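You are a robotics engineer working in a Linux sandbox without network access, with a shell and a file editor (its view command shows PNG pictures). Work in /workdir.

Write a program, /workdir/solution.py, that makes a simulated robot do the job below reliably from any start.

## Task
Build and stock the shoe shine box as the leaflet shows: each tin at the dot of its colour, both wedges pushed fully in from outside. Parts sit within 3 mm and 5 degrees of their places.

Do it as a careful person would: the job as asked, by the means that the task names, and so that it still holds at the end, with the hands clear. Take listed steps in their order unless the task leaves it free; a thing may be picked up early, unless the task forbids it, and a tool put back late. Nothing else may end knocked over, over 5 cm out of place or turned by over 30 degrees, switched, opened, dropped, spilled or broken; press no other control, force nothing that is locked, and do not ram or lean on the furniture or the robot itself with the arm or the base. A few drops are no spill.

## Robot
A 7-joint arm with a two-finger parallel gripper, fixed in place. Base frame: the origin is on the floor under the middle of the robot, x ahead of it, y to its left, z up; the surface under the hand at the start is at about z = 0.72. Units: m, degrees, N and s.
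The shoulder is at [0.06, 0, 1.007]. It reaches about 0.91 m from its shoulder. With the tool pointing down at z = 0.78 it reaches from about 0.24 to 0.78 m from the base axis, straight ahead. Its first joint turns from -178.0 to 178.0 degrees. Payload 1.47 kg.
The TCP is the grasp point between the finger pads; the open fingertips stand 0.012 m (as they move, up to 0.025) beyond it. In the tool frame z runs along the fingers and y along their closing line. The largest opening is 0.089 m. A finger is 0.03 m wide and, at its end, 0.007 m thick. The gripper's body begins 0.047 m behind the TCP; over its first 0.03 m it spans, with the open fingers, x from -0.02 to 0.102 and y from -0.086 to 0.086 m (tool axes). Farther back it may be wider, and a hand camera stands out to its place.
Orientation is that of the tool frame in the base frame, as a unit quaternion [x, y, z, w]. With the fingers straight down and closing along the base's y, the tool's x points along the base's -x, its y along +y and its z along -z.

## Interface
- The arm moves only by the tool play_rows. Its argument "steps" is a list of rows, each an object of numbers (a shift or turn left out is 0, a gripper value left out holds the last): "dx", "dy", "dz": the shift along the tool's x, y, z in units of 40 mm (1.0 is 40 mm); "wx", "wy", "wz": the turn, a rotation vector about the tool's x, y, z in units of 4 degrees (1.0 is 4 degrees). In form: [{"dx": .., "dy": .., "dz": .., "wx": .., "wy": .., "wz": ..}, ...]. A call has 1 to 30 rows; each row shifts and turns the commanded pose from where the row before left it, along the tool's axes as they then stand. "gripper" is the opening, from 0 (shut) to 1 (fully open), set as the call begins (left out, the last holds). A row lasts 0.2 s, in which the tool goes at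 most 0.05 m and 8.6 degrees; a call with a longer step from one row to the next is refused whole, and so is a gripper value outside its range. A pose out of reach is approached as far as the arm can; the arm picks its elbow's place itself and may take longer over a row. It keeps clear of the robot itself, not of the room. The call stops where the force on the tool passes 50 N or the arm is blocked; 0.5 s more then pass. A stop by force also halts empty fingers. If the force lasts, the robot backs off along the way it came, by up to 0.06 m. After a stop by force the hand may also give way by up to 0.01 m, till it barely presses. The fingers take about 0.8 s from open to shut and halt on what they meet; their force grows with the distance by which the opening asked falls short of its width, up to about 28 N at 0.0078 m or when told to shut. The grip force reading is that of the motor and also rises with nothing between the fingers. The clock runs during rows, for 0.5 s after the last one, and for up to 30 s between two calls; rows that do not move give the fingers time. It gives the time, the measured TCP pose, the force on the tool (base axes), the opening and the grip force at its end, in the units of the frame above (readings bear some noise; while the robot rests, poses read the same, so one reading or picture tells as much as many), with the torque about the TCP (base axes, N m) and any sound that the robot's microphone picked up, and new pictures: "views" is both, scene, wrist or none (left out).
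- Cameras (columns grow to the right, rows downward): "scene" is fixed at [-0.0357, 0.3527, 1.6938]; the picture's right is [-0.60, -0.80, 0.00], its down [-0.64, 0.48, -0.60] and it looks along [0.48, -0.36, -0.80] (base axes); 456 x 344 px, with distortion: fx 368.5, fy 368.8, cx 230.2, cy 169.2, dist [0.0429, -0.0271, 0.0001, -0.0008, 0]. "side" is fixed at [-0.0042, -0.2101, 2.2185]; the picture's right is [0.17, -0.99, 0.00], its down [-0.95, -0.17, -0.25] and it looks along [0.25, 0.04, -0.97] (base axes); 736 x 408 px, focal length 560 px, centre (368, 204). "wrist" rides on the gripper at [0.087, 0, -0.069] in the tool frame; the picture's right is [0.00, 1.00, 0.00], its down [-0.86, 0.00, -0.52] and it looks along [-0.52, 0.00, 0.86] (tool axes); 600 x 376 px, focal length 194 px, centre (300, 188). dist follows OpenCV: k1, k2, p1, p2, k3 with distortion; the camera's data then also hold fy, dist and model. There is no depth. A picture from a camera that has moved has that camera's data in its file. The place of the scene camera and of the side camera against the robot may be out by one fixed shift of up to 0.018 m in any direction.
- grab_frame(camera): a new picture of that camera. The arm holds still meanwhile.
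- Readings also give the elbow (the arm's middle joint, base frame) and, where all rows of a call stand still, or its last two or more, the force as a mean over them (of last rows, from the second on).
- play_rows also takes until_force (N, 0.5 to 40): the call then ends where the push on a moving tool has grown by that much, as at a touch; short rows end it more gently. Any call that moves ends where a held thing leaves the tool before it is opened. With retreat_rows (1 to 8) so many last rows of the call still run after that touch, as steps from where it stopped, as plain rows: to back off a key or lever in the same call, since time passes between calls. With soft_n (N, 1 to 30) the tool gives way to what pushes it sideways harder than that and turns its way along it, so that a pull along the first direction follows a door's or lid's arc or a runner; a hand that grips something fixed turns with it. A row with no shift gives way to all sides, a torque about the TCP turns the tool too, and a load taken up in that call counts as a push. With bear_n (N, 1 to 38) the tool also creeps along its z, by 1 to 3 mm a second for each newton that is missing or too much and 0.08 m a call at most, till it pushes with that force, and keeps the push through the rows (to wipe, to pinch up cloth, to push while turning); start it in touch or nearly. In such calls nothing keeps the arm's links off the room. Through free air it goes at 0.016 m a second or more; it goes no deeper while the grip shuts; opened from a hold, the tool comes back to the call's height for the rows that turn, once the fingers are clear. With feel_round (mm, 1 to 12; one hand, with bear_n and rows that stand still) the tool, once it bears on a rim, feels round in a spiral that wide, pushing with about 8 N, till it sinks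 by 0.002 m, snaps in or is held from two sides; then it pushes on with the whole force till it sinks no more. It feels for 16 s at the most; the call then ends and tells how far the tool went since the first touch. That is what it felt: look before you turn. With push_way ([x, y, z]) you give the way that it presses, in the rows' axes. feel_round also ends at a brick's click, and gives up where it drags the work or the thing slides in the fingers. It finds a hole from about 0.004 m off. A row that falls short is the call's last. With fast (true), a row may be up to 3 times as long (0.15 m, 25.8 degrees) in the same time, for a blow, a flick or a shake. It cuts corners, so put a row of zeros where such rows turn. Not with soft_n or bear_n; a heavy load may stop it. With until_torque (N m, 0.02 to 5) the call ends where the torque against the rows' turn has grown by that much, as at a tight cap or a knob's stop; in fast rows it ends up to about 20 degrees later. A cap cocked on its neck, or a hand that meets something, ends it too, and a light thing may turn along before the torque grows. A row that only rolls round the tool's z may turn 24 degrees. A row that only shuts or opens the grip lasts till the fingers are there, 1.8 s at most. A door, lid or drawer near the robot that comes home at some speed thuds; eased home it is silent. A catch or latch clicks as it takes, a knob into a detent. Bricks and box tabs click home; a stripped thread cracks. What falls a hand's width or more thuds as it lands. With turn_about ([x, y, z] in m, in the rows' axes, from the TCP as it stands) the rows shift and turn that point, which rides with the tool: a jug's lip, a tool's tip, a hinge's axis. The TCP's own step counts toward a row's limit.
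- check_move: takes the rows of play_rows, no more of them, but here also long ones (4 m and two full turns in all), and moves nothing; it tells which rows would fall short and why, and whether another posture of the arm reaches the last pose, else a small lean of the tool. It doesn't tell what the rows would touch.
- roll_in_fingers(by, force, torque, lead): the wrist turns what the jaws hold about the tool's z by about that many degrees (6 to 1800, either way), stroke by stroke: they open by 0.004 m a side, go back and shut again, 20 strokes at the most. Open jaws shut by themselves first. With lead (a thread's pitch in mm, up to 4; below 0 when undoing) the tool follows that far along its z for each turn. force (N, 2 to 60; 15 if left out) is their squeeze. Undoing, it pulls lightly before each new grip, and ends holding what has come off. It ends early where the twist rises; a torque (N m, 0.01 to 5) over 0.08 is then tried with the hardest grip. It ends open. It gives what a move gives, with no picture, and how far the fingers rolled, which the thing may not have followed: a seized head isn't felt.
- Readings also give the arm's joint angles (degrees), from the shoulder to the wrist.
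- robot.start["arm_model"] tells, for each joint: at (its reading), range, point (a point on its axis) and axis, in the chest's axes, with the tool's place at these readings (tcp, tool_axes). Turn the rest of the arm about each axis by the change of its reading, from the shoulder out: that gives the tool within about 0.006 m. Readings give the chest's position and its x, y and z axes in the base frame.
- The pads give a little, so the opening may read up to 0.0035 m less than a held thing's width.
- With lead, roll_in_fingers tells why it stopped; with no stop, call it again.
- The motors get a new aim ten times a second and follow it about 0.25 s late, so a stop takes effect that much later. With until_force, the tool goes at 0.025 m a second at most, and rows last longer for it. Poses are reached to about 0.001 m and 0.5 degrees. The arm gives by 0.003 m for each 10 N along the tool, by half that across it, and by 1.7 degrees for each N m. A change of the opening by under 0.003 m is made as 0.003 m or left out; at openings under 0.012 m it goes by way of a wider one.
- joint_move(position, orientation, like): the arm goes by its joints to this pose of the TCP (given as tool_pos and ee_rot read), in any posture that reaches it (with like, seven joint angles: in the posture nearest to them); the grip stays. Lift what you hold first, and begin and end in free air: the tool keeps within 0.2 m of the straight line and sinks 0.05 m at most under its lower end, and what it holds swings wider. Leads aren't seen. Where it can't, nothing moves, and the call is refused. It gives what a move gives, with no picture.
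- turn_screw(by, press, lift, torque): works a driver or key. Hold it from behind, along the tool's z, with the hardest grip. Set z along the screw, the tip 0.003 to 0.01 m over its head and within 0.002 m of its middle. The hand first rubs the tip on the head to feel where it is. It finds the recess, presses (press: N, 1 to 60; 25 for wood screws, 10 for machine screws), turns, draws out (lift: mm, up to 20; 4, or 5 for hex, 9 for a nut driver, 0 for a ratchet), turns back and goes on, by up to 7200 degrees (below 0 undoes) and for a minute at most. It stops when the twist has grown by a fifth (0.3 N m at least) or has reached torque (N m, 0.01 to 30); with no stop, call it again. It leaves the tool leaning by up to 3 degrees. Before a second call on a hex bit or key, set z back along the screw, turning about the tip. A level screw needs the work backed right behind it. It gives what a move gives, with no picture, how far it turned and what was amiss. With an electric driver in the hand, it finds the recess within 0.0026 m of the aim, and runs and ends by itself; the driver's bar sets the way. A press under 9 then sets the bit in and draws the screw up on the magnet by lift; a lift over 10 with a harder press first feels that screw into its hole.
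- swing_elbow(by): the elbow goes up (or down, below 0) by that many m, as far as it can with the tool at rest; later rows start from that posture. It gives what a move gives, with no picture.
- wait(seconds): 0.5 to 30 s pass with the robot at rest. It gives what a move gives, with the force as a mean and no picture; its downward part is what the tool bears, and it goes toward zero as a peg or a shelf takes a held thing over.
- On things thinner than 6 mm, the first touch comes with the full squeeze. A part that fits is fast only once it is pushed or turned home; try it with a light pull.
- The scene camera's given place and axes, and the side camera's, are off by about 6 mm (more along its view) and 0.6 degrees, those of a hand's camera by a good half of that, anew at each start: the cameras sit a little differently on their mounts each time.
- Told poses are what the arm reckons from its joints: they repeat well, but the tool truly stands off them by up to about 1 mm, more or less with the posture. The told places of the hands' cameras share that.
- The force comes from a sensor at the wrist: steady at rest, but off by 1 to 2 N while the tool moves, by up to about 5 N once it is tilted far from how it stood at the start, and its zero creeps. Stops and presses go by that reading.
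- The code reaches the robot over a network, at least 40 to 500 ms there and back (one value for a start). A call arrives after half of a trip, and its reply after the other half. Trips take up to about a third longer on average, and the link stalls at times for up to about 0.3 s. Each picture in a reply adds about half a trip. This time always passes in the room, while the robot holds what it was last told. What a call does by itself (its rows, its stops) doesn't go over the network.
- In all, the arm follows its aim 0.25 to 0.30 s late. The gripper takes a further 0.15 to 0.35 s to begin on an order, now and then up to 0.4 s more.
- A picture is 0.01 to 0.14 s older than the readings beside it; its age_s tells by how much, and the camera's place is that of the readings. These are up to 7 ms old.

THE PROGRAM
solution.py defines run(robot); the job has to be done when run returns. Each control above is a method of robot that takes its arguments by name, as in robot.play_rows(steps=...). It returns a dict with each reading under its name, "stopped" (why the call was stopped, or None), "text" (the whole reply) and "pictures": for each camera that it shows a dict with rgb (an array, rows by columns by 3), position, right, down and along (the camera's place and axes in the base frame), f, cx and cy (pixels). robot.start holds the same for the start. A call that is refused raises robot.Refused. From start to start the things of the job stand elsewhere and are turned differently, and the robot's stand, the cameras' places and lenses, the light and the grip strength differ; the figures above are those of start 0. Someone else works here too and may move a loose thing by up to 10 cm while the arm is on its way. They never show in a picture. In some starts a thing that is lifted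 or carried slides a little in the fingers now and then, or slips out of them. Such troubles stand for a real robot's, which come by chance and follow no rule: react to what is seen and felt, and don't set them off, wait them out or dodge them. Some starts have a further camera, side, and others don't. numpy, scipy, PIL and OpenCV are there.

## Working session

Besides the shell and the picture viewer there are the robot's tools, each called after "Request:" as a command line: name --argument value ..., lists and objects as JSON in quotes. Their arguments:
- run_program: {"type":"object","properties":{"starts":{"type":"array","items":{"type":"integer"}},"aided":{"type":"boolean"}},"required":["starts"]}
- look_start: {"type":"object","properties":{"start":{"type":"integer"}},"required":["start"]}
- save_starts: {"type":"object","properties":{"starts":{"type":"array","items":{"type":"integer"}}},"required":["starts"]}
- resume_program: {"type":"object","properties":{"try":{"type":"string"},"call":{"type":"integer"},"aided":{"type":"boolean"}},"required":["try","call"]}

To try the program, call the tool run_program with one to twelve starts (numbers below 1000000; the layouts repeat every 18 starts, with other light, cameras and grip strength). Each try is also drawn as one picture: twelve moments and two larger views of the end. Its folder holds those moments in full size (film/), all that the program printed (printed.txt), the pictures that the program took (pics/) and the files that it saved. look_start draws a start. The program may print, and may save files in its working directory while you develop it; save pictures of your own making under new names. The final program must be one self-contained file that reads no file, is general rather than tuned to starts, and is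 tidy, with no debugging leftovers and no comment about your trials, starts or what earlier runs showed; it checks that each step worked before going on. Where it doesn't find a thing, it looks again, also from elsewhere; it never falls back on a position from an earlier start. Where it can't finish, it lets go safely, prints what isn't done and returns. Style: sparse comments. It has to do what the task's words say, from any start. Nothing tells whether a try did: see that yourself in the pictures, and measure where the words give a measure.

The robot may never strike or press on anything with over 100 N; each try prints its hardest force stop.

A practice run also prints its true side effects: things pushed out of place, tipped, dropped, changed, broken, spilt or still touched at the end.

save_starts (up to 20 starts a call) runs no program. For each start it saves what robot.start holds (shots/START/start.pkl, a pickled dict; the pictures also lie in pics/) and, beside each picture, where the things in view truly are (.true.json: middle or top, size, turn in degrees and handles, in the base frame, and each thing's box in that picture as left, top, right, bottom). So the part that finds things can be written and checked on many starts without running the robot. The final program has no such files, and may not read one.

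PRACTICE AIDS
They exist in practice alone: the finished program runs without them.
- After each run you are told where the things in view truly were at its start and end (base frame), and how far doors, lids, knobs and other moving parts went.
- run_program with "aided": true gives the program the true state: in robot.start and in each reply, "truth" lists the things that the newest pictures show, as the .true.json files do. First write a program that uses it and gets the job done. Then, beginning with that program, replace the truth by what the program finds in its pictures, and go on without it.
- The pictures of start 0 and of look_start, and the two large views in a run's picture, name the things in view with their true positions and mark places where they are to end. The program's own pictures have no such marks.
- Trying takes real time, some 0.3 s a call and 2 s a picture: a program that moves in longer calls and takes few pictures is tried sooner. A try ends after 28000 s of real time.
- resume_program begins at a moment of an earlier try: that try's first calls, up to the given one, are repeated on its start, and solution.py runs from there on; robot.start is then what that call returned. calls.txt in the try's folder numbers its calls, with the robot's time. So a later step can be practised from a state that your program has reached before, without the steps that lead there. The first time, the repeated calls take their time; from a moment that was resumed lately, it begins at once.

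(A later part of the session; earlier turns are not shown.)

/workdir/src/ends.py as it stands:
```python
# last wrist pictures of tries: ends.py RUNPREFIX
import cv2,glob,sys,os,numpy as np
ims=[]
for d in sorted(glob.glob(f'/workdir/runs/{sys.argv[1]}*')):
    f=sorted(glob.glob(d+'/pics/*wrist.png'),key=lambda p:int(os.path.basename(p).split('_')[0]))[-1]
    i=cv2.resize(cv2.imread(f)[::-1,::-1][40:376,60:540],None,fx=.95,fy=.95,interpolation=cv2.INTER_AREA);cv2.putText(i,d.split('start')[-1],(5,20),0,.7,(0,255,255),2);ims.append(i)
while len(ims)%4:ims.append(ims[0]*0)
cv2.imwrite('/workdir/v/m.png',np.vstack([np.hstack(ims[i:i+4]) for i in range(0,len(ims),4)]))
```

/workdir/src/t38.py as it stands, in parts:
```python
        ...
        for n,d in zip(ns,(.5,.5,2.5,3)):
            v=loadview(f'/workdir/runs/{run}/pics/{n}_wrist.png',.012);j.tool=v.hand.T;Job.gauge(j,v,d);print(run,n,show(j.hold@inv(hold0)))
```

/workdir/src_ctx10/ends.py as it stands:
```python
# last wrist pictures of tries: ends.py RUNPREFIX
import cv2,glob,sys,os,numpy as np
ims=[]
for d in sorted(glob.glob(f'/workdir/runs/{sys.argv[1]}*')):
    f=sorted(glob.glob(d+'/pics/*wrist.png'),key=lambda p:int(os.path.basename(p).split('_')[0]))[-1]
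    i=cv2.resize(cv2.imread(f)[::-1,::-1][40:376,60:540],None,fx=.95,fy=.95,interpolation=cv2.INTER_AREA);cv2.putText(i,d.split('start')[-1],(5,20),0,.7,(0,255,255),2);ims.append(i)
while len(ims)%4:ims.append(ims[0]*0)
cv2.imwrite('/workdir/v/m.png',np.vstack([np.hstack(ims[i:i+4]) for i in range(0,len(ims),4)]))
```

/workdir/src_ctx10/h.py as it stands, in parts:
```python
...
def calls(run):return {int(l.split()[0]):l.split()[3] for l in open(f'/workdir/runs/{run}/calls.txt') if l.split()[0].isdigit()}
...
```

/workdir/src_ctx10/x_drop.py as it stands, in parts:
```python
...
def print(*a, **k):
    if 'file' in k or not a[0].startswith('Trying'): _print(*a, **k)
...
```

Request:
run_program --starts '[173,174,175,176,177,178,179,180]'

```text
start 173: the program ran to its end; ended at 1185 s after 631 calls; force stops 0; side effects: none; picture: runs/028_start173/film.png
truly, at the start (base frame, m): pine end panel middle [0.525, 0.14, 0.807], turned -90.0 degrees; dark side slat middle [0.44, 0.08, 0.748], turned 0.0 degrees; dark wedge middle [0.255, 0.159, 0.733], turned 177.0 degrees; black buffing brush middle [0.462, -0.605, 0.736], turned 3.0 degrees; white cream bottle middle [0.557, -0.556, 0.768], turned -142.0 degrees; pine end panel middle [0.525, -0.38, 0.807], turned -90.0 degrees; dark side slat middle [0.44, -0.32, 0.748], turned 0.0 degrees; dark wedge middle [0.399, -0.39, 0.739], turned -57.0 degrees; beige buffing brush middle [0.373, -0.488, 0.746], turned -172.0 degrees; white cream bottle middle [0.549, -0.427, 0.768], turned -41.0 degrees; black polish tin middle [0.475, 0.215, 0.757], turned -173.0 degrees; brown polish tin middle [0.565, 0.215, 0.757], turned -173.0 degrees; red polish tin middle [0.475, 0.275, 0.757],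 turned -173.0 degrees; blue polish tin middle [0.565, 0.275, 0.757], turned -173.0 degrees; round polish dauber middle [0.565, -0.48, 0.777], turned -90.0 degrees; pine top bar middle [0.582, -0.12, 0.748], turned -90.0 degrees
truly, at the end (base frame, m): pine end panel middle [0.435, 0.018, 0.815], turned -90.0 degrees; dark side slat middle [0.363, -0.121, 0.792], turned 90.0 degrees; dark wedge middle [0.435, -0.257, 0.878], turned -90.0 degrees; black buffing brush middle [0.401, -0.047, 0.754], turned 90.0 degrees; white cream bottle middle [0.472, -0.222, 0.776], turned 159.0 degrees; pine end panel middle [0.435, -0.258, 0.815], turned -90.0 degrees; dark side slat middle [0.507, -0.12, 0.792], turned -90.0 degrees; dark wedge middle [0.435, 0.017, 0.878], turned 90.0 degrees; beige buffing brush middle [0.401, -0.155, 0.754], turned 90.0 degrees; white cream bottle middle [0.471, -0.175, 0.776], turned 61.0 degrees; black polish tin middle [0.469, -0.016, 0.765], turned -179.0 degrees; brown polish tin middle [0.469, -0.052, 0.765], turned -179.0 degrees; red polish tin middle [0.469, -0.09, 0.765], turned -179.0 degrees; blue polish tin middle [0.469, -0.127, 0.765], turned -179.0 degrees; round polish dauber middle [0.405, -0.229, 0.785], turned 179.0 degrees; pine top bar middle [0.436, -0.121, 0.867], turned -90.0 degrees
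The box is built and stocked.

start 174: the program ran to its end; ended at 1244 s after 634 calls; force stops 0; side effects: none; picture: runs/028_start174/film.png
truly, at the start (base frame, m): pine end panel middle [0.343, 0.612, 0.807], turned -45.0 degrees; dark side slat middle [0.325, 0.509, 0.748], turned 45.0 degrees; dark wedge middle [0.131, 0.468, 0.739], turned -152.0 degrees; black buffing brush middle [0.749, 0.133, 0.746], turned 140.0 degrees; white cream bottle middle [0.772, -0.02, 0.737], turned 64.0 degrees; pine end panel middle [0.711, 0.244, 0.807], turned -45.0 degrees; dark side slat middle [0.608, 0.227, 0.748], turned 45.0 degrees; dark wedge middle [0.592, 0.093, 0.739], turned 73.0 degrees; beige buffing brush middle [0.439, 0.206, 0.746], turned 148.0 degrees; white cream bottle middle [0.847, 0.053, 0.735], turned 24.0 degrees; black polish tin middle [0.254, 0.629, 0.757], turned -115.0 degrees; brown polish tin middle [0.318, 0.693, 0.757], turned -115.0 degrees; red polish tin middle [0.212, 0.672, 0.757], turned -115.0 degrees; blue polish tin middle [0.275, 0.736, 0.757], turned -115.0 degrees; round polish dauber middle [0.81, 0.202, 0.777], turned -45.0 degrees; pine top bar middle [0.567, 0.468, 0.748], turned -45.0 degrees
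truly, at the end (base frame, m): pine end panel middle [0.366, 0.462, 0.815], turned -45.0 degrees; dark side slat middle [0.514, 0.416, 0.792], turned -45.0 degrees; dark wedge middle [0.367, 0.462, 0.878], turned 135.0 degrees; black buffing brush middle [0.388, 0.393, 0.754], turned -45.0 degrees; white cream bottle middle [0.561, 0.318, 0.776], turned 73.0 degrees; pine end panel middle [0.56, 0.267, 0.815], turned -45.0 degrees; dark side slat middle [0.412, 0.314, 0.792], turned -45.0 degrees; dark wedge middle [0.559, 0.268, 0.878], turned -45.0 degrees; beige buffing brush middle [0.465, 0.315, 0.754], turned 135.0 degrees; white cream bottle middle [0.528, 0.351, 0.776], turned -171.0 degrees; black polish tin middle [0.413, 0.462, 0.765], turned -133.0 degrees; brown polish tin middle [0.439, 0.436, 0.765], turned -134.0 degrees; red polish tin middle [0.465, 0.41, 0.765], turned -133.0 degrees; blue polish tin middle [0.491, 0.384, 0.765], turned -134.0 degrees; round polish dauber middle [0.519, 0.266, 0.785], turned 80.0 degrees; pine top bar middle [0.463, 0.365, 0.867], turned -45.0 degrees
Trying again: the bottle is not where it was.
Trying again: the bottle is not where it was.
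Trying again: the bottle is not where it was.
Trying again: no grip gets the top bar to its place.
The box is built and stocked.

start 175: the program ran to its end; ended at 979 s after 563 calls; force stops 0; side effects: none; picture: runs/028_start175/film.png
truly, at the start (base frame, m): pine end panel middle [0.525, 0.24, 0.807], turned -90.0 degrees; dark side slat middle [0.44, 0.18, 0.748], turned 0.0 degrees; dark wedge middle [0.277, 0.125, 0.739], turned 24.0 degrees; black buffing brush middle [0.31, -0.374, 0.746], turned 12.0 degrees; white cream bottle middle [0.441, -0.389, 0.768], turned -158.0 degrees; pine end panel middle [0.525, -0.28, 0.807], turned -90.0 degrees; dark side slat middle [0.44, -0.22, 0.748], turned 0.0 degrees; dark wedge middle [0.378, -0.312, 0.739], turned 158.0 degrees; beige buffing brush middle [0.305, -0.462, 0.746], turned -21.0 degrees; white cream bottle middle [0.365, -0.256, 0.768], turned 98.0 degrees; black polish tin middle [0.475, 0.315, 0.757], turned -169.0 degrees; brown polish tin middle [0.565, 0.315, 0.757], turned -169.0 degrees; red polish tin middle [0.475, 0.375, 0.757], turned -169.0 degrees; blue polish tin middle [0.565, 0.375, 0.757], turned -169.0 degrees; round polish dauber middle [0.565, -0.38, 0.777], turned -90.0 degrees; pine top bar middle [0.582, -0.02, 0.748], turned -90.0 degrees
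truly, at the end (base frame, m): pine end panel middle [0.436, 0.118, 0.815], turned -90.0 degrees; dark side slat middle [0.507, -0.02, 0.792], turned -90.0 degrees; dark wedge middle [0.436, 0.118, 0.878], turned 90.0 degrees; black buffing brush middle [0.402, 0.053, 0.754], turned 90.0 degrees; white cream bottle middle [0.471, -0.121, 0.776], turned -168.0 degrees; pine end panel middle [0.435, -0.158, 0.815], turned -90.0 degrees; dark side slat middle [0.363, -0.02, 0.792], turned 90.0 degrees; dark wedge middle [0.435, -0.157, 0.878], turned -90.0 degrees; beige buffing brush middle [0.401, -0.056, 0.754], turned -90.0 degrees; white cream bottle middle [0.471, -0.074, 0.776], turned 146.0 degrees; black polish tin middle [0.468, 0.084, 0.765], turned -178.0 degrees; brown polish tin middle [0.469, 0.047, 0.765], turned -178.0 degrees; red polish tin middle [0.469, 0.011, 0.765], turned -178.0 degrees; blue polish tin middle [0.469, -0.026, 0.765], turned -178.0 degrees; round polish dauber middle [0.405, -0.129, 0.785], turned -74.0 degrees; pine top bar middle [0.436, -0.02, 0.867], turned -90.0 degrees
Trying again: the footrest slipped out of the fingers.
The box is built and stocked.

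start 176: the program ran to its end; ended at 849 s after 544 calls; force stops 0; side effects: none; picture: runs/028_start176/film.png
truly, at the start (base frame, m): pine end panel middle [0.525, 0.29, 0.807], turned -90.0 degrees; dark side slat middle [0.44, 0.23, 0.748], turned 0.0 degrees; dark wedge middle [0.312, 0.268, 0.739], turned -169.0 degrees; black buffing brush middle [0.311, -0.427, 0.746], turned 63.0 degrees; white cream bottle middle [0.407, -0.222, 0.768], turned 104.0 degrees; pine end panel middle [0.525, -0.23, 0.807], turned -90.0 degrees; dark side slat middle [0.44, -0.17, 0.748], turned 0.0 degrees; dark wedge middle [0.31, -0.094, 0.739], turned 86.0 degrees; beige buffing brush middle [0.448, -0.32, 0.746], turned 134.0 degrees; white cream bottle middle [0.574, -0.391, 0.768], turned -8.0 degrees; black polish tin middle [0.475, 0.365, 0.757], turned -174.0 degrees; brown polish tin middle [0.565, 0.365, 0.757], turned -174.0 degrees; red polish tin middle [0.475, 0.425, 0.757], turned -174.0 degrees; blue polish tin middle [0.565, 0.425, 0.757], turned -174.0 degrees; round polish dauber middle [0.565, -0.33, 0.777], turned -90.0 degrees; pine top bar middle [0.582, 0.03, 0.748], turned -90.0 degrees
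truly, at the end (base frame, m): pine end panel middle [0.435, 0.168, 0.815], turned -90.0 degrees; dark side slat middle [0.363, 0.03, 0.792], turned -90.0 degrees; dark wedge middle [0.436, 0.168, 0.878], turned 90.0 degrees; black buffing brush middle [0.401, 0.103, 0.754], turned -90.0 degrees; white cream bottle middle [0.472, -0.025, 0.776], turned 134.0 degrees; pine end panel middle [0.435, -0.108, 0.815], turned -90.0 degrees; dark side slat middle [0.507, 0.03, 0.792], turned 90.0 degrees; dark wedge middle [0.435, -0.107, 0.878], turned -90.0 degrees; beige buffing brush middle [0.402, -0.006, 0.754], turned 90.0 degrees; white cream bottle middle [0.472, -0.073, 0.776], turned -39.0 degrees; black polish tin middle [0.468, 0.134, 0.765], turned -178.0 degrees; brown polish tin middle [0.469, 0.097, 0.765], turned -178.0 degrees; red polish tin middle [0.469, 0.06, 0.765], turned -178.0 degrees; blue polish tin middle [0.468, 0.023, 0.765], turned -178.0 degrees; round polish dauber middle [0.405, -0.079, 0.785], turned -75.0 degrees; pine top bar middle [0.435, 0.03, 0.867], turned -90.0 degrees
The box is built and stocked.

start 177: the program ran to its end; ended at 853 s after 519 calls; force stops 0; side effects: none; picture: runs/028_start177/film.png
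truly, at the start (base frame, m): pine end panel middle [0.343, 0.541, 0.807], turned -45.0 degrees; dark side slat middle [0.325, 0.439, 0.748], turned 45.0 degrees; dark wedge middle [0.144, 0.424, 0.739], turned -60.0 degrees; black buffing brush middle [0.643, -0.042, 0.746], turned -49.0 degrees; white cream bottle middle [0.775, -0.089, 0.737], turned -117.0 degrees; pine end panel middle [0.711, 0.174, 0.807], turned -45.0 degrees; dark side slat middle [0.608, 0.156, 0.748], turned 45.0 degrees; dark wedge middle [0.602, 0.033, 0.739], turned 71.0 degrees; beige buffing brush middle [0.79, 0.017, 0.746], turned -149.0 degrees; white cream bottle middle [0.853, 0.113, 0.768], turned -25.0 degrees; black polish tin middle [0.254, 0.559, 0.757], turned -126.0 degrees; brown polish tin middle [0.318, 0.622, 0.757], turned -126.0 degrees; red polish tin middle [0.212, 0.601, 0.757], turned -126.0 degrees; blue polish tin middle [0.276, 0.665, 0.757], turned -126.0 degrees; round polish dauber middle [0.81, 0.131, 0.777], turned -45.0 degrees; pine top bar middle [0.584, 0.436, 0.744], turned 154.0 degrees
truly, at the end (base frame, m): pine end panel middle [0.366, 0.392, 0.815], turned -45.0 degrees; dark side slat middle [0.413, 0.243, 0.792], turned -45.0 degrees; dark wedge middle [0.367, 0.391, 0.878], turned 135.0 degrees; black buffing brush middle [0.388, 0.321, 0.754], turned -45.0 degrees; white cream bottle middle [0.561, 0.248, 0.776], turned 76.0 degrees; pine end panel middle [0.561, 0.197, 0.815], turned -45.0 degrees; dark side slat middle [0.514, 0.346, 0.792], turned -45.0 degrees; dark wedge middle [0.56, 0.197, 0.878], turned -45.0 degrees; beige buffing brush middle [0.466, 0.245, 0.754], turned -45.0 degrees; white cream bottle middle [0.527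, 0.281, 0.776], turned 143.0 degrees; black polish tin middle [0.413, 0.391, 0.765], turned -134.0 degrees; brown polish tin middle [0.439, 0.364, 0.765], turned -134.0 degrees; red polish tin middle [0.465, 0.339, 0.765], turned -134.0 degrees; blue polish tin middle [0.492, 0.313, 0.765], turned -135.0 degrees; round polish dauber middle [0.519, 0.195, 0.785], turned 16.0 degrees; pine top bar middle [0.464, 0.294, 0.867], turned -45.0 degrees
The box is built and stocked.

start 178: the program ran to its end; ended at 1271 s after 663 calls; force stops 0; side effects: none; picture: runs/028_start178/film.png
truly, at the start (base frame, m): pine end panel middle [0.475, 0.34, 0.807], turned -90.0 degrees; dark side slat middle [0.39, 0.28, 0.748], turned 0.0 degrees; dark wedge middle [0.24, 0.219, 0.739], turned 161.0 degrees; black buffing brush middle [0.259, -0.41, 0.739], turned 170.0 degrees; white cream bottle middle [0.404, -0.41, 0.735], turned 150.0 degrees; pine end panel middle [0.475, -0.18, 0.807], turned -90.0 degrees; dark side slat middle [0.39, -0.12, 0.748], turned 0.0 degrees; dark wedge middle [0.477, -0.222, 0.739], turned 133.0 degrees; beige buffing brush middle [0.279, -0.273, 0.746], turned 105.0 degrees; white cream bottle middle [0.537, -0.42, 0.734], turned 179.0 degrees; black polish tin middle [0.425, 0.415, 0.757], turned -161.0 degrees; brown polish tin middle [0.515, 0.415, 0.757], turned -161.0 degrees; red polish tin middle [0.425, 0.475, 0.757], turned -161.0 degrees; blue polish tin middle [0.515, 0.475, 0.757], turned -161.0 degrees; round polish dauber middle [0.515, -0.28, 0.777], turned -90.0 degrees; pine top bar middle [0.521, 0.09, 0.748], turned 86.0 degrees
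truly, at the end (base frame, m): pine end panel middle [0.385, 0.218, 0.815], turned -90.0 degrees; dark side slat middle [0.458, 0.08, 0.792], turned 90.0 degrees; dark wedge middle [0.385, 0.217, 0.878], turned 90.0 degrees; black buffing brush middle [0.352, 0.152, 0.754], turned -89.0 degrees; white cream bottle middle [0.421, 0.025, 0.776], turned -8.0 degrees; pine end panel middle [0.385, -0.058, 0.815], turned -90.0 degrees; dark side slat middle [0.314, 0.08, 0.792], turned -90.0 degrees; dark wedge middle [0.385, -0.057, 0.878], turned -90.0 degrees; beige buffing brush middle [0.351, 0.043, 0.754], turned -90.0 degrees; white cream bottle middle [0.422, -0.022, 0.776], turned 1.0 degrees; black polish tin middle [0.419, 0.184, 0.765], turned -178.0 degrees; brown polish tin middle [0.419, 0.147, 0.765], turned -178.0 degrees; red polish tin middle [0.419, 0.109, 0.765], turned -178.0 degrees; blue polish tin middle [0.419, 0.073, 0.765], turned -178.0 degrees; round polish dauber middle [0.355, -0.029, 0.785], turned -58.0 degrees; pine top bar middle [0.386, 0.08, 0.867], turned 90.0 degrees
Trying again: something near the black brush has moved.
Trying again: the footrest is not where it was.
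The box is built and stocked.

start 179: the program ran to its end; ended at 1229 s after 620 calls; force stops 0; side effects: none; picture: runs/028_start179/film.png
truly, at the start (base frame, m): pine end panel middle [0.237, 0.647, 0.807], turned -45.0 degrees; dark side slat middle [0.219, 0.545, 0.748], turned 45.0 degrees; dark wedge middle [0.044, 0.524, 0.739], turned 116.0 degrees; black buffing brush middle [0.774, 0.191, 0.746], turned 133.0 degrees; white cream bottle middle [0.634, 0.015, 0.759], turned 70.0 degrees; pine end panel middle [0.604, 0.28, 0.807], turned -45.0 degrees; dark side slat middle [0.502, 0.262, 0.748], turned 45.0 degrees; dark wedge middle [0.508, 0.175, 0.739], turned 156.0 degrees; beige buffing brush middle [0.648, 0.086, 0.746], turned 123.0 degrees; white cream bottle middle [0.515, 0.108, 0.768], turned 127.0 degrees; black polish tin middle [0.148, 0.665, 0.757], turned -125.0 degrees; brown polish tin middle [0.212, 0.728, 0.757], turned -125.0 degrees; red polish tin middle [0.106, 0.707, 0.757], turned -125.0 degrees; blue polish tin middle [0.169, 0.771, 0.757], turned -125.0 degrees; round polish dauber middle [0.703, 0.237, 0.777], turned -45.0 degrees; pine top bar middle [0.461, 0.504, 0.748], turned -45.0 degrees
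truly, at the end (base frame, m): pine end panel middle [0.26, 0.497, 0.815], turned -45.0 degrees; dark side slat middle [0.408, 0.451, 0.792], turned 135.0 degrees; dark wedge middle [0.26, 0.497, 0.878], turned 135.0 degrees; black buffing brush middle [0.282, 0.427, 0.754], turned 135.0 degrees; white cream bottle middle [0.455, 0.354, 0.776], turned -167.0 degrees; pine end panel middle [0.454, 0.303, 0.815], turned -45.0 degrees; dark side slat middle [0.306, 0.349, 0.792], turned 135.0 degrees; dark wedge middle [0.453, 0.303, 0.878], turned -45.0 degrees; beige buffing brush middle [0.358, 0.35, 0.754], turned -45.0 degrees; white cream bottle middle [0.421, 0.386, 0.776], turned 156.0 degrees; black polish tin middle [0.307, 0.497, 0.765], turned -133.0 degrees; brown polish tin middle [0.333, 0.47, 0.765], turned -135.0 degrees; red polish tin middle [0.359, 0.444, 0.765], turned -135.0 degrees; blue polish tin middle [0.386, 0.418, 0.765], turned -135.0 degrees; round polish dauber middle [0.413, 0.301, 0.785], turned 76.0 degrees; pine top bar middle [0.357, 0.4, 0.867], turned -45.0 degrees
Trying again: the bottle slipped out of the fingers.
Trying again: the bottle slipped out of the fingers.
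Trying again: the top bar slipped out of the fingers.
Trying again: the slat slipped out of the fingers.
The box is built and stocked.

start 180: the program ran to its end; ended at 1201 s after 705 calls; force stops 0; side effects: none; picture: runs/028_start180/film.png
truly, at the start (base frame, m): pine end panel middle [0.525, 0.19, 0.807], turned -90.0 degrees; dark side slat middle [0.44, 0.13, 0.748], turned 0.0 degrees; dark wedge middle [0.274, 0.248, 0.739], turned -21.0 degrees; black buffing brush middle [0.325, -0.435, 0.746], turned -94.0 degrees; white cream bottle middle [0.508, -0.424, 0.768], turned 59.0 degrees; pine end panel middle [0.525, -0.33, 0.807], turned -90.0 degrees; dark side slat middle [0.44, -0.27, 0.748], turned 0.0 degrees; dark wedge middle [0.315, -0.338, 0.739], turned -90.0 degrees; beige buffing brush middle [0.395, -0.435, 0.746], turned -86.0 degrees; white cream bottle middle [0.479, -0.517, 0.768], turned 143.0 degrees; black polish tin middle [0.475, 0.265, 0.757], turned 179.0 degrees; brown polish tin middle [0.565, 0.265, 0.757], turned 179.0 degrees; red polish tin middle [0.475, 0.325, 0.757], turned 179.0 degrees; blue polish tin middle [0.565, 0.325, 0.757], turned 179.0 degrees; round polish dauber middle [0.565, -0.43, 0.777], turned -90.0 degrees; pine top bar middle [0.582, -0.07, 0.748], turned -90.0 degrees
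truly, at the end (base frame, m): pine end panel middle [0.435, 0.068, 0.815], turned -90.0 degrees; dark side slat middle [0.507, -0.07, 0.792], turned -90.0 degrees; dark wedge middle [0.435, 0.067, 0.878], turned 90.0 degrees; black buffing brush middle [0.401, 0.002, 0.754], turned -90.0 degrees; white cream bottle middle [0.472, -0.125, 0.776], turned 89.0 degrees; pine end panel middle [0.435, -0.208, 0.815], turned -90.0 degrees; dark side slat middle [0.363, -0.07, 0.792], turned 90.0 degrees; dark wedge middle [0.436, -0.208, 0.878], turned -90.0 degrees; beige buffing brush middle [0.402, -0.105, 0.754], turned -90.0 degrees; white cream bottle middle [0.472, -0.172, 0.776], turned 141.0 degrees; black polish tin middle [0.468, 0.035, 0.765], turned 0.0 degrees; brown polish tin middle [0.468, -0.003, 0.765], turned -179.0 degrees; red polish tin middle [0.468, -0.039, 0.765], turned -180.0 degrees; blue polish tin middle [0.468, -0.076, 0.765], turned -180.0 degrees; round polish dauber middle [0.405, -0.179, 0.785], turned -75.0 degrees; pine top bar middle [0.435, -0.07, 0.867], turned -90.0 degrees
Trying again: the black tin does not go in.
Trying again: the beige brush slipped out of the fingers.
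The box is built and stocked.
```

```bash
cd /workdir && python src/ends.py 028
```

```text
(no output)
```

View /workdir/v/m.png

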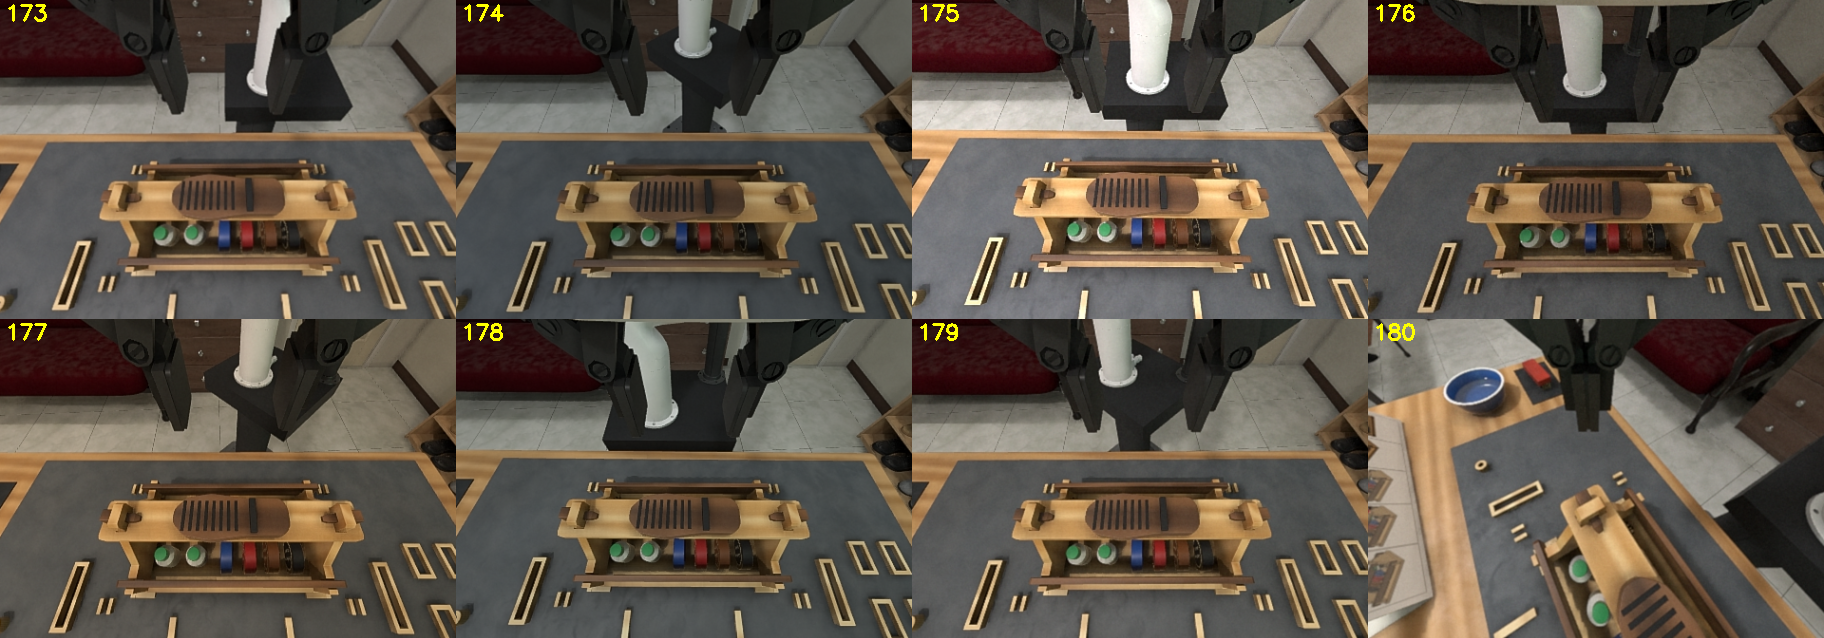

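View /workdir/runs/028_start180/film.png

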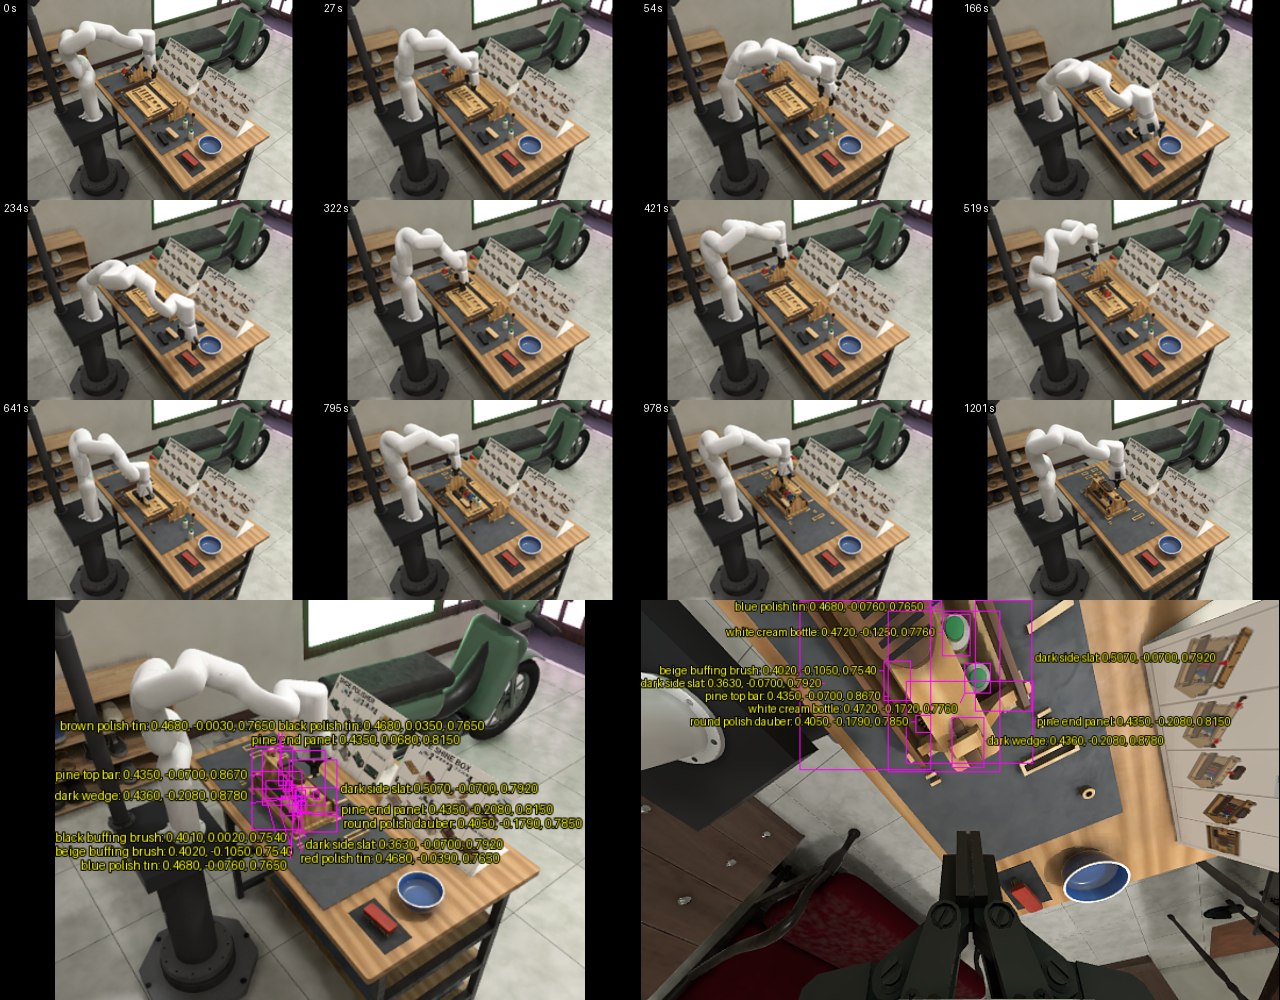

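```bash
cd /workdir && ls runs/028_start180/pics | grep png | tr '\n' ' ' | sed 's/_wrist.png//g' | cut -c1-700; python - <<'E'
import itertools
L=[l.split() for l in open(f'/workdir/runs/028_start180/calls.txt')]
print()
for k,g in itertools.groupby(L[:260],key=lambda l:l[3]):
    g=list(g);print(f"{k[:4]}{g[0][0]}-{g[-1][0]}",end=' ')
E
```

```text
000_scene.png 000_side.png 000 003 006 008 011 013 025 028 030 032 035 037 039 042 044 046 049 051 053 057 059 062 067 069 071 074 076 078 080 082 085 087 090 092 094 098 100 102 108 110 119 122 152 192 199 202 204 213 216 223 229 231 239 242 250 255 257 266 269 276 282 284 292 295 303 305 306 310 312 319 323 330 335 337 347 349 351 355 357 363 367 374 379 381 389 393 400 405 407 415 419 426 431 433 441 444 452 454 455 457 460 464 466 472 476 483 486 488 494 497 505 507 508 511 513 519 525 530 532 541 544 551 556 558 567 570 577 580 583 585 586 589 591 598 602 610 616 618 626 629 638 643 645 652 655 663 675 676 678 681 691 693 696 701 703 711 714 721 723 724 726 729 738 741 744 746 749 

join1-2 grab3-3 join4-4 grab5-5 join6-6 grab7-7 join8-8 grab9-9 join10-10 grab11-11 play12-12 join13-14 play15-18 join19-19 grab20-20 join21-21 grab22-22 join23-23 grab24-24 join25-25 grab26-26 join27-27 grab28-28 join29-29 grab30-30 join31-31 grab32-32 join33-33 grab34-34 join35-35 grab36-36 join37-37 grab38-38 join39-39 grab40-40 join41-41 grab42-42 join43-43 grab44-44 join45-46 grab47-47 join48-48 grab49-49 join50-50 grab51-51 join52-54 grab55-55 join56-56 grab57-57 join58-58 grab59-59 join60-60 grab61-61 join62-62 grab63-63 join64-64 grab65-65 join66-66 grab67-67 join68-68 grab69-69 join70-70 grab71-71 join72-72 grab73-73 join74-74 grab75-75 join76-76 grab77-77 join78-78 grab79-79 join80-81 grab82-82 join83-83 grab84-84 join85-85 grab86-86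 play87-87 join88-90 grab91-91 play92-92 grab93-93 play94-97 join98-100 grab101-101 play102-103 grab104-104 play105-130 grab131-131 play132-165 join166-168 grab169-169 play170-174 grab175-175 play176-176 join177-177 grab178-178 play179-179 grab180-180 play181-184 join185-187 grab188-188 play189-190 grab191-191 play192-197 grab198-198 play199-199 join200-202 grab203-203 play204-204 grab205-205 play206-209 join210-212 grab213-213 play214-215 grab216-216 play217-222 grab223-223 play224-224 join225-227 grab228-228 play229-229 grab230-230 play231-234 join235-237 grab238-238 play239-240 grab241-241 play242-247 grab248-248 play249-249 join250-252 grab253-253 play254-254 grab255-255 play256-259 join260-260 
```

```bash
cd /workdir && python - <<'E'
import cv2,numpy as np
def im(n):
    i=cv2.imread(f'/workdir/runs/028_start180/pics/{n:03d}_wrist.png')[::-1,::-1];i=np.uint8(255*(i/255)**.7)[20:350,80:520].copy();cv2.putText(i,f'{n}',(5,20),0,.7,(0,255,255),2);return i
a=[im(n) for n in (108,110,122,152,192,199,216,223,305,306,724,726)]
cv2.imwrite('/workdir/v/m.png',np.vstack([np.hstack(a[i:i+4]) for i in (0,4,8)]))
E
```

```text
(no output)
```

View /workdir/v/m.png

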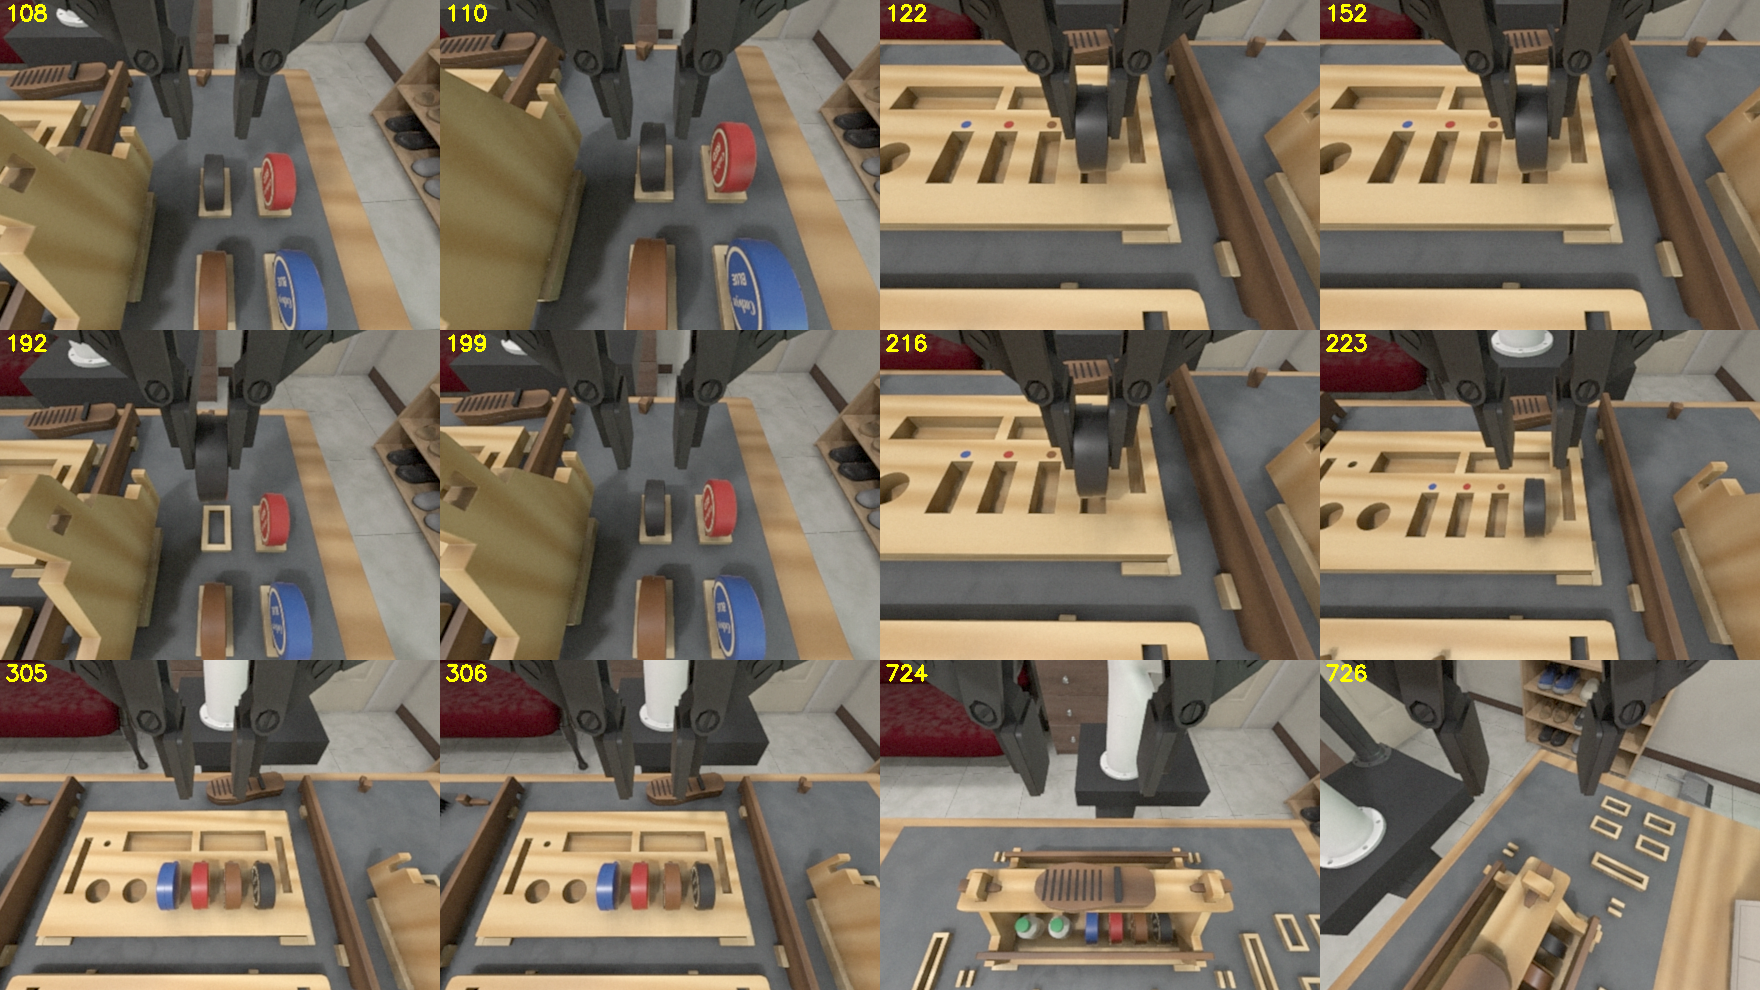

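```bash
cd /workdir && cmp solution.py solution_028.py; grep -n "#" solution.py | grep -v "^[0-9]*:# ---" | cut -c1-150; grep -n -i "start [0-9]\|trial\|debug\|todo\|truth\|open(\|imwrite\|np.save\|pickle" solution.py
```

```text
275:# These are placed from the middle of the plate's top.
313:    shape.planes = shape.planes[:-len(camera)]  # or the camera would block its own view
594:# Hues and the span of brightness, as logarithms against the plate's pine.
605:    r = np.where(linear[..., 0] > 0.94, np.maximum(r, g + red), r)  # overexposed
1304:# The tool's pose is given in the part's frame after the spin. The fingers may shut by slack more than the width.
1306:# With no stop, the part goes to its seat.
1609:        starts = [(part.T @ shift(x), x and 0.06) for x in (0, -0.0045, 0.0045)]  # ribs and tufts repeat along x
1675:        self.gauge(view, doubt - 0.5 * (self.held.kind is PANEL_KIND))  # pine over pine shows only faint edges
1903:            self.nudge(step[0], 0.0008)  # pushing in the second wedge eases the first
1925:        self.complete(self.steps[-2])  # the footrest may have shaken the wedges
```

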